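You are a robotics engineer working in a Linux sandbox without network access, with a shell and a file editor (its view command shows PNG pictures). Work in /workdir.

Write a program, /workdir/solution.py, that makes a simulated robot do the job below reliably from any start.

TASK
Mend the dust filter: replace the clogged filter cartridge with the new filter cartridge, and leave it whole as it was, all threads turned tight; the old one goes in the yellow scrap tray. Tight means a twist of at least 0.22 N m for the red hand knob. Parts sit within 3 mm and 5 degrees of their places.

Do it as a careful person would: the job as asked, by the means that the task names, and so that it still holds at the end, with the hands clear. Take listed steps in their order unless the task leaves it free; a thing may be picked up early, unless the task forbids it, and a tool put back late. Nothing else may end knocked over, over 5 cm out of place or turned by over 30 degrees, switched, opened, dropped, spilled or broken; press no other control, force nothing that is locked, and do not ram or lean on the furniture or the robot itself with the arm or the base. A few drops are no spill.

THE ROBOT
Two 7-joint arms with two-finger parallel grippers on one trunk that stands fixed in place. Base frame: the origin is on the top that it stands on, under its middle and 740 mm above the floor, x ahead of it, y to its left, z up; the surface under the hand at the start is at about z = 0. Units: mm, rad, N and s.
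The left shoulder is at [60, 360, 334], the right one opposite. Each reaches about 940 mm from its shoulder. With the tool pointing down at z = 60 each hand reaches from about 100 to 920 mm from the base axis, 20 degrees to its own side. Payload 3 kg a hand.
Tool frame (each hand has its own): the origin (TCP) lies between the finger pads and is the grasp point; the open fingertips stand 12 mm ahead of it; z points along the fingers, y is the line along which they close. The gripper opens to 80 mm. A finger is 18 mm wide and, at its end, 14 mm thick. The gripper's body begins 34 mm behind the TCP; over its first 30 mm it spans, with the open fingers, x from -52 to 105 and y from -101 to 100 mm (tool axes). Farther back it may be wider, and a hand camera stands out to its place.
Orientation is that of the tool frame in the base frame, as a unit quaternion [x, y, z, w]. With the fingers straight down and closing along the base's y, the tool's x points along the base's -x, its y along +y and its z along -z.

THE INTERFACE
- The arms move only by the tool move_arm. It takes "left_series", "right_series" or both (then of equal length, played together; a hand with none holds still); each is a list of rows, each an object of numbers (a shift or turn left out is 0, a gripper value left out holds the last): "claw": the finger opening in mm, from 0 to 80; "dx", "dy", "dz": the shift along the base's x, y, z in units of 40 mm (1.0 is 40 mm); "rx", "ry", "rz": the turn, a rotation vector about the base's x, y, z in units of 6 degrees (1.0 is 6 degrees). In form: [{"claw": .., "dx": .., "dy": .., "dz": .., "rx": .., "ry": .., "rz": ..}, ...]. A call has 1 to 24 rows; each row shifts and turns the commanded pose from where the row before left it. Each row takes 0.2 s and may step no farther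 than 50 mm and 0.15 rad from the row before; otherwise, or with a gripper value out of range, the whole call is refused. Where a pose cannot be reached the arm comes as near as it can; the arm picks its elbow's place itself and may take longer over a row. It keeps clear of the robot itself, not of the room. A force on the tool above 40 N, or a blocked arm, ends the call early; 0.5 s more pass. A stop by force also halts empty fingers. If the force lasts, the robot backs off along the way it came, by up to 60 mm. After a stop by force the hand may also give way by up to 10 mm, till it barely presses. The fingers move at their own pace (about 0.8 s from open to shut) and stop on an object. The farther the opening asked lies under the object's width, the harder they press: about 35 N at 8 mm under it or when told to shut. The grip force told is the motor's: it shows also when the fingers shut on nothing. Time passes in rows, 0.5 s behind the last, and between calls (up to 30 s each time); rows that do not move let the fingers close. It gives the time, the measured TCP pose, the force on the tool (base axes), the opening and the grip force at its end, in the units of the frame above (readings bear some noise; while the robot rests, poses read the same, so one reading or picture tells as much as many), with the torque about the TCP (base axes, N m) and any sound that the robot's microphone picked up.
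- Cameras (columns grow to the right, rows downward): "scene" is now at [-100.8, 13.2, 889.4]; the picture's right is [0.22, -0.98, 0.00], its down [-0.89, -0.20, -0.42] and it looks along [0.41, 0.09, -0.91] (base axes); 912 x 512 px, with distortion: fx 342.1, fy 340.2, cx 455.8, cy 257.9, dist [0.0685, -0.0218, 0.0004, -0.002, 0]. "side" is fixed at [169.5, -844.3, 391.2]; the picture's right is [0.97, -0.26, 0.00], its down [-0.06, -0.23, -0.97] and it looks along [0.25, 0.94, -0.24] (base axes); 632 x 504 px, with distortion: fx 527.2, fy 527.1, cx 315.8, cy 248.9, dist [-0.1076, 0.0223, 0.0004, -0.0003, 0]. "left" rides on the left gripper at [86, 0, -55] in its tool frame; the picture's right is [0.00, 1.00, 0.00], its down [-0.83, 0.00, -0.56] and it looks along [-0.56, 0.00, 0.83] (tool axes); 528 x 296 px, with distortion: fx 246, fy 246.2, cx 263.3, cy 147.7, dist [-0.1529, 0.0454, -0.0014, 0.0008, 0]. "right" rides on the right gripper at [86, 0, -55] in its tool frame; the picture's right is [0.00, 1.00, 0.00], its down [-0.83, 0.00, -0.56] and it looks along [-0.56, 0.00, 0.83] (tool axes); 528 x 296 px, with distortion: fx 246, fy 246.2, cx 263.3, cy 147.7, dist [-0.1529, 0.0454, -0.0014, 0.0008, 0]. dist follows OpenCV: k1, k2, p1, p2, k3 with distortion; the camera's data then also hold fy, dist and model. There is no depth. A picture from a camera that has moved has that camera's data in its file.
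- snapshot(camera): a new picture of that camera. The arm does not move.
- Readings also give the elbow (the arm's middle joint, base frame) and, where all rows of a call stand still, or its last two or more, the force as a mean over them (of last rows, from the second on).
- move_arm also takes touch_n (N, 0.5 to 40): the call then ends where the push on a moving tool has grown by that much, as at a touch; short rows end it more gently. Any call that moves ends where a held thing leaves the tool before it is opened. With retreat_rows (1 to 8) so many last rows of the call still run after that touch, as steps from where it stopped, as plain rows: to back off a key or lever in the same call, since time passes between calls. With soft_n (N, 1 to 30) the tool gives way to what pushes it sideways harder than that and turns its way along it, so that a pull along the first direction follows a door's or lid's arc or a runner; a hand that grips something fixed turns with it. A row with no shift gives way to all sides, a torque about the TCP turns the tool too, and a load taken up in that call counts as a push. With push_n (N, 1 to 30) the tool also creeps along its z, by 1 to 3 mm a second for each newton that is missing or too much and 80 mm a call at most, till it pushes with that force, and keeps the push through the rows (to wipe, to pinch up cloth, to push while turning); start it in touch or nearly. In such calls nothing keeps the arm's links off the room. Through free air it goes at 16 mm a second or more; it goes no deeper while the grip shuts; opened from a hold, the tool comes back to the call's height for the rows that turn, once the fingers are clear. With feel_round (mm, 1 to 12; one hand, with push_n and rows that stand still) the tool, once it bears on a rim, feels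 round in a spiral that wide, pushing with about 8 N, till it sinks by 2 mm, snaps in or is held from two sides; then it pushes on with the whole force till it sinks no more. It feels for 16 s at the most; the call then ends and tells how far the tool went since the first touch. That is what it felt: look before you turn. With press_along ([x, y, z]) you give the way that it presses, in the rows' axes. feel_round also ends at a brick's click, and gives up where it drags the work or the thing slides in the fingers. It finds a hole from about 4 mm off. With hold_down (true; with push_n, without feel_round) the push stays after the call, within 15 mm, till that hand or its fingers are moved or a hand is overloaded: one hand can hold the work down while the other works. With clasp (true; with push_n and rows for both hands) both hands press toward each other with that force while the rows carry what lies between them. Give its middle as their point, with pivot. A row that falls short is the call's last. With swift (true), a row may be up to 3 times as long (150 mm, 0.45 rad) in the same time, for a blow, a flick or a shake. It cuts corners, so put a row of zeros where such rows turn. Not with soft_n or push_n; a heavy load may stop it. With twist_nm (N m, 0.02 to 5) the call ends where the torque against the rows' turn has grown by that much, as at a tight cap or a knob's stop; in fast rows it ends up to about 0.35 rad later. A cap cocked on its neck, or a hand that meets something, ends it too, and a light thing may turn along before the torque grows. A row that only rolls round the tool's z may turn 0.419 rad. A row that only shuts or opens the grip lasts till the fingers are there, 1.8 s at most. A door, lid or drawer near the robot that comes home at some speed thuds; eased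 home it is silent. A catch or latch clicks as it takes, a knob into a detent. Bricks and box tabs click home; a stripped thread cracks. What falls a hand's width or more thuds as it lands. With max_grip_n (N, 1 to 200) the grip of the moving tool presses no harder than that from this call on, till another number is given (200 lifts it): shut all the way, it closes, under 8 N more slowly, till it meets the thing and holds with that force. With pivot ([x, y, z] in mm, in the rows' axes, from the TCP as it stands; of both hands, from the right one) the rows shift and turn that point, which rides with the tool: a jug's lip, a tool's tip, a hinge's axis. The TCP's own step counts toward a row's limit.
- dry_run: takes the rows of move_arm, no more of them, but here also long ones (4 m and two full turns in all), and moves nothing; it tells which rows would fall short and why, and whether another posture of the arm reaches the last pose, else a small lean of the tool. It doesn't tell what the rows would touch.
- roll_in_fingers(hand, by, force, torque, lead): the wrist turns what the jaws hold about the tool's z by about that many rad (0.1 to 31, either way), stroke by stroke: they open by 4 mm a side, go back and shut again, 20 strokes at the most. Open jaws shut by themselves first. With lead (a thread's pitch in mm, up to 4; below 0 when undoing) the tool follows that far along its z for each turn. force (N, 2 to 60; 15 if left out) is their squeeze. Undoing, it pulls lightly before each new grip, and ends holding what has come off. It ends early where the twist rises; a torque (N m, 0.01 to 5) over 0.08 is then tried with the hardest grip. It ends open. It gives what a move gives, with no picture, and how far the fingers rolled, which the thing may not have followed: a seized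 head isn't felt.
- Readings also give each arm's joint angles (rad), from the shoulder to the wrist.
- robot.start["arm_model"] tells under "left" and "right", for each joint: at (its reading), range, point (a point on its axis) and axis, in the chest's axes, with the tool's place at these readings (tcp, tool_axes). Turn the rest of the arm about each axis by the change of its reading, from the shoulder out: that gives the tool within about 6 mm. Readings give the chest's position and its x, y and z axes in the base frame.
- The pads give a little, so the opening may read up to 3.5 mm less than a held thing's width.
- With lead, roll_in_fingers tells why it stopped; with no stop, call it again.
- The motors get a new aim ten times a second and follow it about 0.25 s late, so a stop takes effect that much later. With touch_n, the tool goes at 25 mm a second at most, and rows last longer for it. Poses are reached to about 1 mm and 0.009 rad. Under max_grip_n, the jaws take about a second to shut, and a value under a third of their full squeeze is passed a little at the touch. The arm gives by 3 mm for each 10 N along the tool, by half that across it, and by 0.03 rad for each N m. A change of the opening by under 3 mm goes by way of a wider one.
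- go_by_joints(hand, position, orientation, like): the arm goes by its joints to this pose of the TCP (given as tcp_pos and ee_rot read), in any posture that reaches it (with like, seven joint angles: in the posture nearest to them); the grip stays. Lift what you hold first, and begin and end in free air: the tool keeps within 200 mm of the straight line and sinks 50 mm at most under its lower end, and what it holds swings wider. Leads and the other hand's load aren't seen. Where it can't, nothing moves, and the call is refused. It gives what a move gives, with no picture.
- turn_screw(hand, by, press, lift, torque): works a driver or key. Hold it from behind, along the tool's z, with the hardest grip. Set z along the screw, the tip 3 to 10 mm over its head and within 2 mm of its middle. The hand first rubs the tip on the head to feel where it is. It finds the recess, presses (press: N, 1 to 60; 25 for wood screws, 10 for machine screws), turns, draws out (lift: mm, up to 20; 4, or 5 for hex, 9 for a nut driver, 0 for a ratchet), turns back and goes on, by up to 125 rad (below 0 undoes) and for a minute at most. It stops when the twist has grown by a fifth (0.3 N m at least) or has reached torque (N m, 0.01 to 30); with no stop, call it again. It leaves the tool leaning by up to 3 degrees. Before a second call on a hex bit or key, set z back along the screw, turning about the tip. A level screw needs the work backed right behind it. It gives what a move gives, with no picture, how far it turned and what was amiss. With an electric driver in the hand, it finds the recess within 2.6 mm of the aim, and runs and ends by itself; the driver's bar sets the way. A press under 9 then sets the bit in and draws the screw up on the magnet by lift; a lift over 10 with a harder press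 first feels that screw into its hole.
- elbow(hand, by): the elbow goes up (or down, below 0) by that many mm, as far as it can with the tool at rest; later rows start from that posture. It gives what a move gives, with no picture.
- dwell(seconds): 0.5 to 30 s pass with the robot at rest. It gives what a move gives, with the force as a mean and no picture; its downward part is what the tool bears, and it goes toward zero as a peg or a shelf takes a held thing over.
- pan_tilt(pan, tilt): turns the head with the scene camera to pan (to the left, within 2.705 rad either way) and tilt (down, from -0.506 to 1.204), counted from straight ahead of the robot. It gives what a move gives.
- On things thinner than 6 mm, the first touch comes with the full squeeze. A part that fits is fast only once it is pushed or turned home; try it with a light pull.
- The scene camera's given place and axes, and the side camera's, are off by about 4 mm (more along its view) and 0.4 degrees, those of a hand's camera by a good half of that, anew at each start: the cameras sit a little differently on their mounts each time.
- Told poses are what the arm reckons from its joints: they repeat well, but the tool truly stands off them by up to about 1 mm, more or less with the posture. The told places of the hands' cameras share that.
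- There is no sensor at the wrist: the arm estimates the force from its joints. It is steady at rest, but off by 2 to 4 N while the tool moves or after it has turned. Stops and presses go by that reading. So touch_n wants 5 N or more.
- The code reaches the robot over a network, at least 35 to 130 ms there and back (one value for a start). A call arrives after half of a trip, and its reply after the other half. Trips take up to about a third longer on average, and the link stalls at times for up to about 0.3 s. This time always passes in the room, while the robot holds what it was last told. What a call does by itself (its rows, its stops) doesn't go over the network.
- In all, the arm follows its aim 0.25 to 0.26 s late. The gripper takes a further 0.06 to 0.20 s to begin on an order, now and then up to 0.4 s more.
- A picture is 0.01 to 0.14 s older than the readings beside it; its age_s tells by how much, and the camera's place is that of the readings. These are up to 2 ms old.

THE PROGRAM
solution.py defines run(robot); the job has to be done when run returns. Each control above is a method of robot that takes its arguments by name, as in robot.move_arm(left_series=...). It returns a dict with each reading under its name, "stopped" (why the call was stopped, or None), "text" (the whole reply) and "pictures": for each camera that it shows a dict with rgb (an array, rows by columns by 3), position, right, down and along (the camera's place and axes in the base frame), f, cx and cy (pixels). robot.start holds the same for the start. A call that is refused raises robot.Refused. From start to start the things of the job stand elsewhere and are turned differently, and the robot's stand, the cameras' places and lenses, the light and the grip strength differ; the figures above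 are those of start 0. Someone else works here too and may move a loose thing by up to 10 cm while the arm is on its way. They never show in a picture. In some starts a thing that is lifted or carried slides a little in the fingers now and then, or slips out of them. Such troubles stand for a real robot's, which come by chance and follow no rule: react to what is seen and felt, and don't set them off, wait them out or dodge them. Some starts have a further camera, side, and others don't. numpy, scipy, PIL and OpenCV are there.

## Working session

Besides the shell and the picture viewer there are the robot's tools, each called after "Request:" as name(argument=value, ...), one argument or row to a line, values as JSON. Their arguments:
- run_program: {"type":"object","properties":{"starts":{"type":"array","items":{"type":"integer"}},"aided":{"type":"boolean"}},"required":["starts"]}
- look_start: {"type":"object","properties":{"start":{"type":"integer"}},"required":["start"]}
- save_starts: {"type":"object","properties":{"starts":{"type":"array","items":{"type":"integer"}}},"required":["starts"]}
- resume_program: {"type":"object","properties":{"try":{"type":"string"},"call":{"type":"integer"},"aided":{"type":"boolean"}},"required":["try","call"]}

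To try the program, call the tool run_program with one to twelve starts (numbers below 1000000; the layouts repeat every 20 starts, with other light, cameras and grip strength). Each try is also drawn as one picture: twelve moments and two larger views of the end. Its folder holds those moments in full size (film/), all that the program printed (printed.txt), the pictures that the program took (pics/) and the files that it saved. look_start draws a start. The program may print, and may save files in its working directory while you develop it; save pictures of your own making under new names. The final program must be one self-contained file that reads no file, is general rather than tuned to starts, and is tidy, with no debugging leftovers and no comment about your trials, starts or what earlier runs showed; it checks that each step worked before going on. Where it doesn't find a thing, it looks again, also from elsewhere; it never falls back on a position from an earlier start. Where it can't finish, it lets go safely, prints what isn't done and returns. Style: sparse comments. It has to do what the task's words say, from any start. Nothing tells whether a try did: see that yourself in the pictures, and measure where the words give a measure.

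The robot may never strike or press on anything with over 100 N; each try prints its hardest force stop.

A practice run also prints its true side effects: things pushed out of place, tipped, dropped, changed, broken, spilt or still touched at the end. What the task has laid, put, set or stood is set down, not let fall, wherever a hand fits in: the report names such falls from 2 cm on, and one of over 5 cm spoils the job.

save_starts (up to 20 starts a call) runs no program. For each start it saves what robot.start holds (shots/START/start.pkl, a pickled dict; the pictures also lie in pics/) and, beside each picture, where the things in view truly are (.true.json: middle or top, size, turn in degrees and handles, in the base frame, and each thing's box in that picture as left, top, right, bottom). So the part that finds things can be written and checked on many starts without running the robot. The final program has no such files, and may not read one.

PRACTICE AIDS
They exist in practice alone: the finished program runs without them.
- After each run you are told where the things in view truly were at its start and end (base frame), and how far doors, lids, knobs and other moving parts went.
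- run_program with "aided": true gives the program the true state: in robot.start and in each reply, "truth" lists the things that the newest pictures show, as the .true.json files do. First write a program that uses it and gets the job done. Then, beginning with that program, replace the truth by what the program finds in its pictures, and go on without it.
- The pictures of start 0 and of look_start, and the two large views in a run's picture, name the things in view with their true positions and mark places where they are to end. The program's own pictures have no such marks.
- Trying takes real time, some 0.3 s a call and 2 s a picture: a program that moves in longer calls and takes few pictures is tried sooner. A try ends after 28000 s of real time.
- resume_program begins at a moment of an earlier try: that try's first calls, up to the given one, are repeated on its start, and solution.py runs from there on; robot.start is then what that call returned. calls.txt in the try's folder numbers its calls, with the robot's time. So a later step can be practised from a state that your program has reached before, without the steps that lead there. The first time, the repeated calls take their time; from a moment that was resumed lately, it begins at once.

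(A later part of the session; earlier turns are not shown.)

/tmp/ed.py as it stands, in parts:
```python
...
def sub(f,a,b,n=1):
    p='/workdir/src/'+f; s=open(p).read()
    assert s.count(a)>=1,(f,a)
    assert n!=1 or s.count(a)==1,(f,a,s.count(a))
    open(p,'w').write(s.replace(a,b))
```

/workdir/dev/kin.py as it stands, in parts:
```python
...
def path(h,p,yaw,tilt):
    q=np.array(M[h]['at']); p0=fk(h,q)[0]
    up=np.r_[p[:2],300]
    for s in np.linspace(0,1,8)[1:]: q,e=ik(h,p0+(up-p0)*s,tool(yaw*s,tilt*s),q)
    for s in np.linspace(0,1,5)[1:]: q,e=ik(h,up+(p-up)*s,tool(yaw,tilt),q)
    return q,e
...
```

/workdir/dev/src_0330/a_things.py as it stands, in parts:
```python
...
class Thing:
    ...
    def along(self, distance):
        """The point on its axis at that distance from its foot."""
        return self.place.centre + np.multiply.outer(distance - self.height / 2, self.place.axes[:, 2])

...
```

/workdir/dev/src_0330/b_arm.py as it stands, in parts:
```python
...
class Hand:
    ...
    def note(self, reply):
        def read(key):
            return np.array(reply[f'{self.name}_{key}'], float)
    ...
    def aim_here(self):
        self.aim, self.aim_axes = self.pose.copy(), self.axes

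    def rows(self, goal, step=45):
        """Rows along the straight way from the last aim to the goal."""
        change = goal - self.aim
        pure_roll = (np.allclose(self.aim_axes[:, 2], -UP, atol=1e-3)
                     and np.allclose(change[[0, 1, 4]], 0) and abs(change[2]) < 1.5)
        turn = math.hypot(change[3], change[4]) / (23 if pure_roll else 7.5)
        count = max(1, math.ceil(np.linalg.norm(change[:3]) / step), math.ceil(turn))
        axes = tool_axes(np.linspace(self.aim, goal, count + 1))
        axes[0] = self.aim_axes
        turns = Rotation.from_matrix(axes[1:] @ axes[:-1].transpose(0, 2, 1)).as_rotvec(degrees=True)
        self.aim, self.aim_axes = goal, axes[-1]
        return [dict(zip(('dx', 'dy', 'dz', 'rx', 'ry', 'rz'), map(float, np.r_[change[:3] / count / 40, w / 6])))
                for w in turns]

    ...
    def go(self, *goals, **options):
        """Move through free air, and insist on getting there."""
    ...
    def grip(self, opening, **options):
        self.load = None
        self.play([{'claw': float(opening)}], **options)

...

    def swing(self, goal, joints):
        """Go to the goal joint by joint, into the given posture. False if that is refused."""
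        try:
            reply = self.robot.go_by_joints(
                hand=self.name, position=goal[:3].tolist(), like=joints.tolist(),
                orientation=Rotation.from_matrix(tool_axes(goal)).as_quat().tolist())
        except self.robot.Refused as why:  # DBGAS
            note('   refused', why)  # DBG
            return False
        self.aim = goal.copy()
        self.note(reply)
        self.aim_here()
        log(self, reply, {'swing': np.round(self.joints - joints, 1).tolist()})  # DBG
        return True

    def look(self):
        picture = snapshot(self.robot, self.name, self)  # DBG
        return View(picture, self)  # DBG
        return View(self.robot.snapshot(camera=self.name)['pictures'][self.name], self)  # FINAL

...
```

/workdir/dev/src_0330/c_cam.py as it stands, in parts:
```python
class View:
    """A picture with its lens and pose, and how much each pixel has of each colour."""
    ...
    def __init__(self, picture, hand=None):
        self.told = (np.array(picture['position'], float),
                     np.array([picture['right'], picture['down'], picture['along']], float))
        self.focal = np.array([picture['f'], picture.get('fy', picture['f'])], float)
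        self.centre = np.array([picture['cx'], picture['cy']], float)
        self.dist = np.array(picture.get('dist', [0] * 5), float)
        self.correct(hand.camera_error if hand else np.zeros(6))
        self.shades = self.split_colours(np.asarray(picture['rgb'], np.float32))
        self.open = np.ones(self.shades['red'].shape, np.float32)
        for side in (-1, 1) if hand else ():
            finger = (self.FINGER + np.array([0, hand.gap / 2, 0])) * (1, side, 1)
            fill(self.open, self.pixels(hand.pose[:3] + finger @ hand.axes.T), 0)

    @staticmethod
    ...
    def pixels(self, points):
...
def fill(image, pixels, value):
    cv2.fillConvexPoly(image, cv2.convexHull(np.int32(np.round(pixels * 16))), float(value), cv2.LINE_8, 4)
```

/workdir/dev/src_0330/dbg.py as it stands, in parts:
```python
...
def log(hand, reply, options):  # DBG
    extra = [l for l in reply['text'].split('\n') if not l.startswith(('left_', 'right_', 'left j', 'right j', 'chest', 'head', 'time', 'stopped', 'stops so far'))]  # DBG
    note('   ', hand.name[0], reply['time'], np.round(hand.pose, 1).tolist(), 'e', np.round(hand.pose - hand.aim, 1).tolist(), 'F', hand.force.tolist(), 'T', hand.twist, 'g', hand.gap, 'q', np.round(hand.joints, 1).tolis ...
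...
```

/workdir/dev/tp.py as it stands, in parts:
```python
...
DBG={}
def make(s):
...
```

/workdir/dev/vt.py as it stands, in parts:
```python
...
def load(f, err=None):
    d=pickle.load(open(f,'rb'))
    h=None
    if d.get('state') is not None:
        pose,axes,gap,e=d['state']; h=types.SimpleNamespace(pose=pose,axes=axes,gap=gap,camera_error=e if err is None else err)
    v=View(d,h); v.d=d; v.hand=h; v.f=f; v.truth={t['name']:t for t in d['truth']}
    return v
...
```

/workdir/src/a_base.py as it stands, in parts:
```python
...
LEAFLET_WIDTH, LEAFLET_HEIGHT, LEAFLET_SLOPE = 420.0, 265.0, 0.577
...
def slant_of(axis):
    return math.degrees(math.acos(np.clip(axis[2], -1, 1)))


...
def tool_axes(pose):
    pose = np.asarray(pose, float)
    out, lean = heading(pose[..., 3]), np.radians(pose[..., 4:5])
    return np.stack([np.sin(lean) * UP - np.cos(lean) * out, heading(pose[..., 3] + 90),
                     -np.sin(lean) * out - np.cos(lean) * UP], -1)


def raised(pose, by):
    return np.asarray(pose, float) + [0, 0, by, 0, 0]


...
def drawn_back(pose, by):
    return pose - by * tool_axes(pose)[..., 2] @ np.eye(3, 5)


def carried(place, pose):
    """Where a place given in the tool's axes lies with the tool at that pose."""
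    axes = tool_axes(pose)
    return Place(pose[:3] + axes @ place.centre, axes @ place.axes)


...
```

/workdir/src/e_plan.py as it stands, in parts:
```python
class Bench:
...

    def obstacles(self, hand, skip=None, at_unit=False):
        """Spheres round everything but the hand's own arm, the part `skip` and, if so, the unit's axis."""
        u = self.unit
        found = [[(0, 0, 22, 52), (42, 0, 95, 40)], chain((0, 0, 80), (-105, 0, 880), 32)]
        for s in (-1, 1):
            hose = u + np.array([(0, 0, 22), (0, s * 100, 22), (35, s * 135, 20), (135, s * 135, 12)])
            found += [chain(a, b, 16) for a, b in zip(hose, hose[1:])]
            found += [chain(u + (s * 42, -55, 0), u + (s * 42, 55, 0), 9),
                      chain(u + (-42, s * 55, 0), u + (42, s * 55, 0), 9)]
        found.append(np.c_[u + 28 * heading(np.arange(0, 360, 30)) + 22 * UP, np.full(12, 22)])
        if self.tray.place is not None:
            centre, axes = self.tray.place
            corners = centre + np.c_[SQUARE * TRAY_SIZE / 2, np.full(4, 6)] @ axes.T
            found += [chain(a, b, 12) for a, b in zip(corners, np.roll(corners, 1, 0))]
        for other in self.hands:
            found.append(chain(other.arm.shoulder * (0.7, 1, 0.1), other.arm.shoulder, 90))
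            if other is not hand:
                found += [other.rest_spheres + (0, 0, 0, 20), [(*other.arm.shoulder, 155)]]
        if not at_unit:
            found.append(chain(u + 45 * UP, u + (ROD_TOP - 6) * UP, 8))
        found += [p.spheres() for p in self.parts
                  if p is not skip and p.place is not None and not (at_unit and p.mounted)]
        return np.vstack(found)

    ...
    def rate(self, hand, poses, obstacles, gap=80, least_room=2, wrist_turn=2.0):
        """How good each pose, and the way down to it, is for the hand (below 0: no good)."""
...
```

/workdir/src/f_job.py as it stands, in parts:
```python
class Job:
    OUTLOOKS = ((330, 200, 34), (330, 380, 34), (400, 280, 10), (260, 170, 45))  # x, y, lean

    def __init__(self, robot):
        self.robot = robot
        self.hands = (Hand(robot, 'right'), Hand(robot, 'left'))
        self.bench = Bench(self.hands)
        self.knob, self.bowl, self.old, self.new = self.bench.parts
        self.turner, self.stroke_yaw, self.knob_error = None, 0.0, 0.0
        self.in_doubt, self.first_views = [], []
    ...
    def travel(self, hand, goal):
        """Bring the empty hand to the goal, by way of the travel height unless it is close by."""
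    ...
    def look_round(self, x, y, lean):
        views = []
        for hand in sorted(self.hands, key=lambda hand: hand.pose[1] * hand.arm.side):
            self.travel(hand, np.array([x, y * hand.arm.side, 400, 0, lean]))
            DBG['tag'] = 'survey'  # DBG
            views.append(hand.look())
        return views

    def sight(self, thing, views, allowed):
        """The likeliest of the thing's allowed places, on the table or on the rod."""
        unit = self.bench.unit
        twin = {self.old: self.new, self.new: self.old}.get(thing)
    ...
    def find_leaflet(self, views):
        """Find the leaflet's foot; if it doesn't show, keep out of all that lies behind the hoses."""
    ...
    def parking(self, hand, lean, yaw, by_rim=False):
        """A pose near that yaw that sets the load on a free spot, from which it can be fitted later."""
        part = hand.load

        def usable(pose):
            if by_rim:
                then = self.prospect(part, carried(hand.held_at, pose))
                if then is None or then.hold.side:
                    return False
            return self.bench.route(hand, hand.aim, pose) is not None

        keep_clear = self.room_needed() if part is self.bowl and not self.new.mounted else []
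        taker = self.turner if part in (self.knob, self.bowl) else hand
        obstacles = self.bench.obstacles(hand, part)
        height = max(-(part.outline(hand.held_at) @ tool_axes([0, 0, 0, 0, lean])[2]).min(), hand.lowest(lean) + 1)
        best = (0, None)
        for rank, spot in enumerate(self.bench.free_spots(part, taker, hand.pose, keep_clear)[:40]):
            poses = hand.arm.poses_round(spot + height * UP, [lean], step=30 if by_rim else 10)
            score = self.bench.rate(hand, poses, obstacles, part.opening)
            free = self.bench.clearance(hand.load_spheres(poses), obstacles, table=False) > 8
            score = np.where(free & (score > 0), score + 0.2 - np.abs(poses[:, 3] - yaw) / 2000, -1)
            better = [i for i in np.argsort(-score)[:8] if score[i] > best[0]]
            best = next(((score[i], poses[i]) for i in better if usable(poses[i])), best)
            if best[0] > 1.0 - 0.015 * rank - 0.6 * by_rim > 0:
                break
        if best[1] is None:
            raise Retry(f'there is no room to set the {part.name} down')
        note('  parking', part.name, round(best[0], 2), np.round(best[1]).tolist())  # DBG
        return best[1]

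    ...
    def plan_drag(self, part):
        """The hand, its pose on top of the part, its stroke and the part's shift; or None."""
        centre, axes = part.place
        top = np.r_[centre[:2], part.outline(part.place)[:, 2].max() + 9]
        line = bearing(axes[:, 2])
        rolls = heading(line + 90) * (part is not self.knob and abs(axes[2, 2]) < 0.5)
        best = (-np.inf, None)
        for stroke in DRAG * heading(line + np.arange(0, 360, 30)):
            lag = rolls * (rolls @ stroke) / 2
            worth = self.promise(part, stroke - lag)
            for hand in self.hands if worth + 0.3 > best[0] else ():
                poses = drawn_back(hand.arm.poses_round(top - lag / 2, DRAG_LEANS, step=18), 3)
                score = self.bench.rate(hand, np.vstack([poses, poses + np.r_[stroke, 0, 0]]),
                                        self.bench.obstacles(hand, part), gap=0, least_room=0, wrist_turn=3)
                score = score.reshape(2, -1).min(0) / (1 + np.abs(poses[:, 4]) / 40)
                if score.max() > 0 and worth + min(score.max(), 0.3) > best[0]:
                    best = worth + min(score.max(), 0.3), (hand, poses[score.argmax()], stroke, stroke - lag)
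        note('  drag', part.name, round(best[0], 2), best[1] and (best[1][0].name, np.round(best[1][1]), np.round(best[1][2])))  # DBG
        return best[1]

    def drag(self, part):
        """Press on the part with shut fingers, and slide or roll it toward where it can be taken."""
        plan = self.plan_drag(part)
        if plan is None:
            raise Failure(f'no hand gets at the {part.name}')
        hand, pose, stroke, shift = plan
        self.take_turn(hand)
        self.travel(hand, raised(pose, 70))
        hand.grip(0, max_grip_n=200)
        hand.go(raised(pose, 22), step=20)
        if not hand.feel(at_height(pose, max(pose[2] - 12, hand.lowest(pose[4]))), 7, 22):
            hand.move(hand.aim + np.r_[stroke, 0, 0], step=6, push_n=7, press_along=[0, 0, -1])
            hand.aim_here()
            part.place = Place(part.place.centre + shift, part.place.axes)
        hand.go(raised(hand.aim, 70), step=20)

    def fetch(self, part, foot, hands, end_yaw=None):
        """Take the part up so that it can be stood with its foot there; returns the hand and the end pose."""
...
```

View /tmp/m.png

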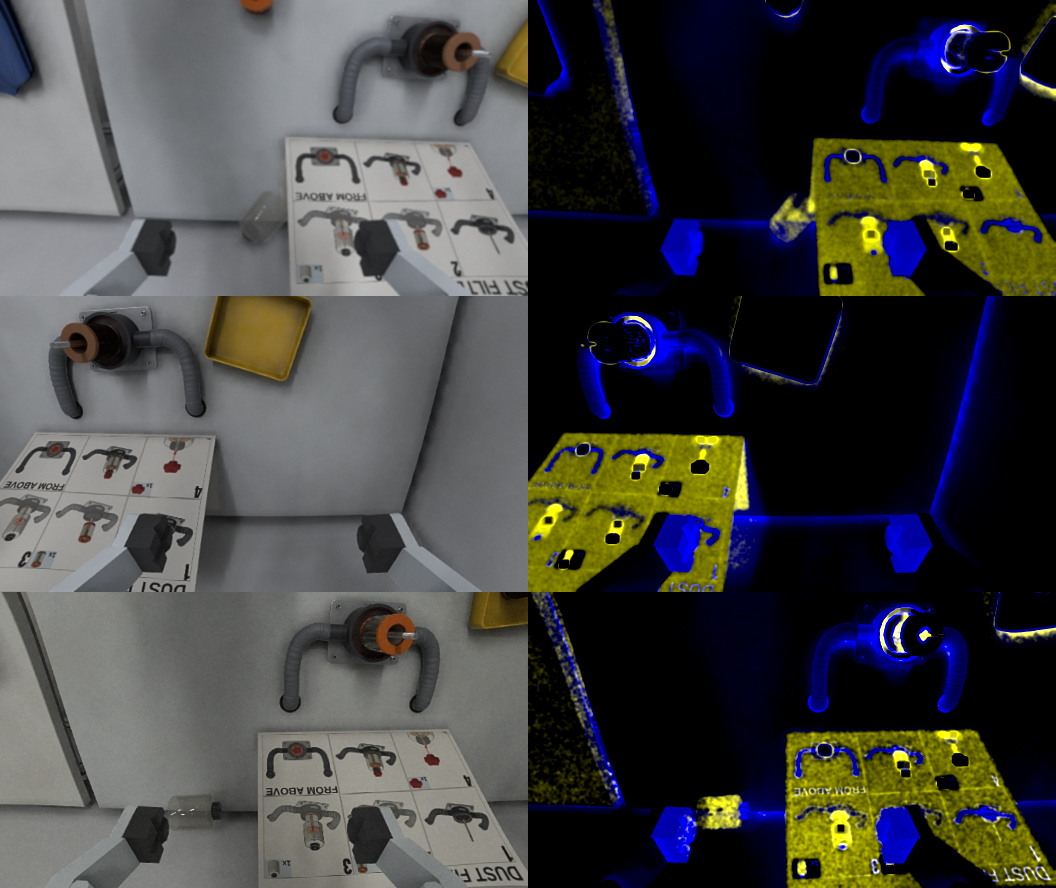

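```bash
cd /workdir && cat > /tmp/e5.py <<'EOF'
import sys,re; sys.path.insert(0,'dev')
from ed import sub
sub('b_arm.py', """        turn = math.hypot(change[3], change[4]) / (23 if pure_roll else 7.5)
        count = max(1, math.ceil(np.linalg.norm(change[:3]) / step), math.ceil(turn))
        axes = tool_axes(np.linspace(self.aim, goal, count + 1))
        axes[0] = self.aim_axes
""", """        askew = Rotation.from_matrix(self.aim_axes @ tool_axes(self.aim).T).as_rotvec(degrees=True)
        turn = (math.hypot(change[3], change[4]) + np.linalg.norm(askew)) / (23 if pure_roll else 7.5)
        count = max(1, math.ceil(np.linalg.norm(change[:3]) / step), math.ceil(turn))
        axes = (Rotation.from_rotvec(np.linspace(askew, 0, count + 1), degrees=True).as_matrix()
                @ tool_axes(np.linspace(self.aim, goal, count + 1)))
""")
s=open('/workdir/src/b_arm.py').read()
a=s.index("    def swing(self"); b=s.index("    def look(self")
s=s[:a]+'''    def swing(self, goal, joints, may_return=True):
        """Go to the goal joint by joint, into the given posture. False if that is refused or stopped."""
        before = self.pose, self.joints
        try:
            reply = self.robot.go_by_joints(
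                hand=self.name, position=goal[:3].tolist(), like=joints.tolist(),
                orientation=Rotation.from_matrix(tool_axes(goal)).as_quat().tolist())
        except self.robot.Refused as why:  # DBGAS
            note('   refused', why)  # DBG
            return False
        self.aim = goal.copy()
        self.note(reply)
        self.aim_here()
        log(self, reply, {'swing': np.round(self.joints - joints, 1).tolist()})  # DBG
        if reply['stopped'] and may_return:
            self.swing(*before, may_return=False)
        return not reply['stopped']

'''+s[b:]
open('/workdir/src/b_arm.py','w').write(s)

sub('f_job.py', "(400, 280, 10), (260, 170, 45))  # x, y, lean", "(400, 280, 10), (260, 170, 45), (470, 390, 10))  # x, y, lean")
sub('f_job.py', """            views.append(hand.look())
        return views

    def sight""", """            views.append(hand.look())
            if self.bench.leaflet_width == LEAFLET_WIDTH:
                views[-1].hide(self.bench.leaflet_edges())
        return views

    def sight""")
sub('c_cam.py', """            fill(self.open, self.pixels(hand.pose[:3] + finger @ hand.axes.T), 0)
""", """            self.hide(hand.pose[:3] + finger @ hand.axes.T)

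    def hide(self, points):
        \"\"\"Leave the convex body with these points out of account.\"\"\"
        fill(self.open, self.pixels(points), 0)
""")
sub('e_plan.py', """    def obstacles(self, hand,""", """    def leaflet_edges(self):
        local = [(LEAFLET_SLOPE * z, y * LEAFLET_WIDTH, z)
                 for y in np.linspace(-0.5, 0.5, 7) for z in np.linspace(0, LEAFLET_HEIGHT, 5)]
        return self.leaflet.along(0) + local @ self.leaflet.place.axes.T

    def obstacles(self, hand,""")
sub('f_job.py', """                score = self.bench.rate(hand, np.vstack([poses, poses + np.r_[stroke, 0, 0]]),
                                        self.bench.obstacles(hand, part), gap=0, least_room=0, wrist_turn=3)
                score = score.reshape(2, -1).min(0) / (1 + np.abs(poses[:, 4]) / 40)
""", """                obstacles = self.bench.obstacles(hand, part)
                stops = (standing_off(poses), 80), (poses, 0), (poses + np.r_[stroke, 0, 0], 0)
                score = np.min([self.bench.rate(hand, stop, obstacles, gap, least_room=0, wrist_turn=3)
                                for stop, gap in stops], 0) / (1 + np.abs(poses[:, 4]) / 40)
""")
sub('f_job.py', """        self.travel(hand, raised(pose, 70))
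        hand.grip(0, max_grip_n=200)
""", """        self.travel(hand, standing_off(pose))
        hand.grip(0, max_grip_n=200)
""")
sub('f_job.py', """        hand.go(raised(hand.aim, 70), step=20)

    def fetch""", """        hand.go(raised(hand.aim, 22), standing_off(hand.aim), step=20)

    def fetch""")
sub('a_base.py', """def carried(place, pose):""", """def standing_off(pose):
    return drawn_back(raised(pose, 50), 35)


def carried(place, pose):""")
EOF
python3 /tmp/e5.py; cat > /tmp/t3.py <<'EOF'
import sys; sys.path.insert(0,'/workdir/dev')
from tp import *
from PIL import Image
from types import SimpleNamespace as NS
tiles=[]
for run,s in (('030_start0',0),('029_start73',13)):
  job=make(s); b=job.bench; b.leaflet_width=LEAFLET_WIDTH
  def V(p):
      pose,axes,gap,err=p['state']; return View(p,NS(pose=pose,axes=axes,gap=gap,camera_error=err))
  P=[pickle.load(open(f,'rb')) for f in sorted(glob.glob(f'/workdir/runs/{run}/s*.pkl'))]
  job.find_leaflet([V(p) for p in P[:2]])
  P=[p for p in P[2:] if p['tag']=='survey']
  for i in range(0,len(P),2):
    vs=[V(p) for p in P[i:i+2]]
    for v,p in zip(vs,P[i:i+2]):
        v.hide(b.leaflet_edges()); tiles.append((p['rgb']*(0.6+0.4*v.open[...,None])).astype(np.uint8))
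    pl,fit=job.sight(job.bowl,vs,lambda p:True)
    print(run,i,pl and np.round(pl.centre),pl and round(slant_of(pl.axes[:,2])),round(fit,2))
Image.fromarray(np.vstack([np.hstack(tiles[i:i+2]) for i in (0,4,8,12)])).save('/tmp/m.png')
EOF
python3 /tmp/t3.py
```

```text
030_start0 0 [324.  12.  94.] 0 0.11
030_start0 2 [   8. -655.   53.] 139 0.08
030_start0 4 [325.  11.  94.] 0 0.08
030_start0 6 [323.  12.  94.] 0 0.21
029_start73 0 [  -6. -708.   53.] 139 0.17
029_start73 2 [346. 194.  40.] 90 0.14
029_start73 4 [ 699. -430.   40.] 90 0.34
```

View /tmp/m.png

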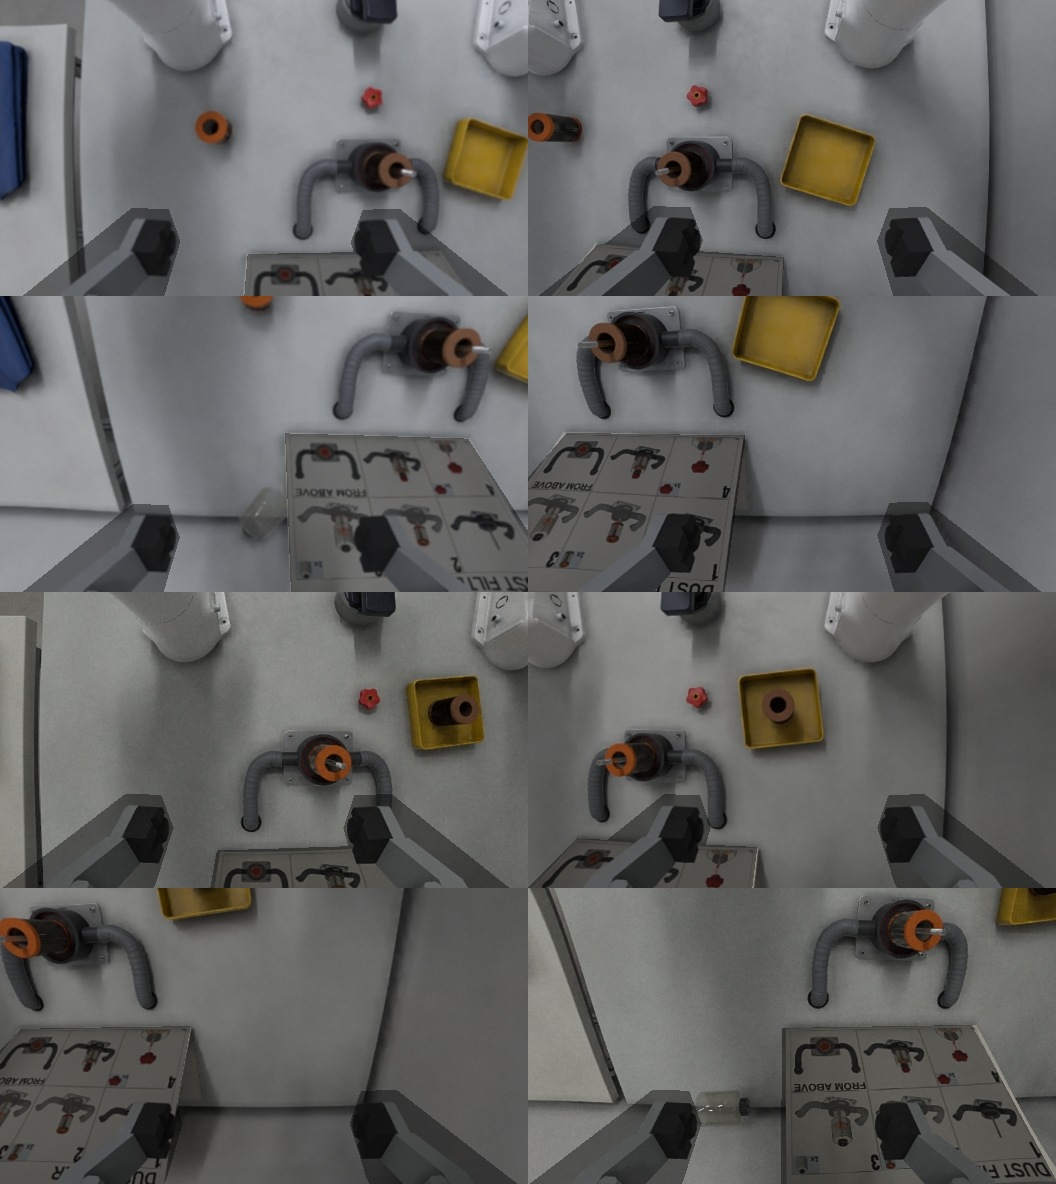

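```bash
cd /workdir && wc -l src/*.py && ls dev | head -80 && ls | head -60
```

```text
  111 src/a_base.py
   82 src/a_things.py
  234 src/b_arm.py
   91 src/c_cam.py
   82 src/d_vision.py
   29 src/dbg.py
  160 src/e_plan.py
  717 src/f_job.py
 1506 total
base.py
build.py
cam.py
e1.py
e10.py
e11.py
e12.py
e2.py
e3.py
e4.py
e5.py
e6.py
e7.py
e8.py
e9.py
ed.py
final_0145.py
hm.py
inj2.py
inj3.py
inj_drop.py
kin.py
lg.sh
ov.py
p1.py
p10.py
p2.py
p3.py
p4.py
p5.py
p6.py
p7.py
p8.py
p9.py
sheet.py
slips.py
src_0040
src_0130
src_0330
src_stub_backup
t1.py
t2.py
tight.py
tp.py
tplan.py
v1.py
v10.py
v11.py
v12.py
v2.py
v3.py
v4.py
v5.py
v6.py
v7.py
v8.py
v9.py
vt.py
which.py
x_hand.py
dev
pics
runs
shots
solution.py
src
start0
v
```

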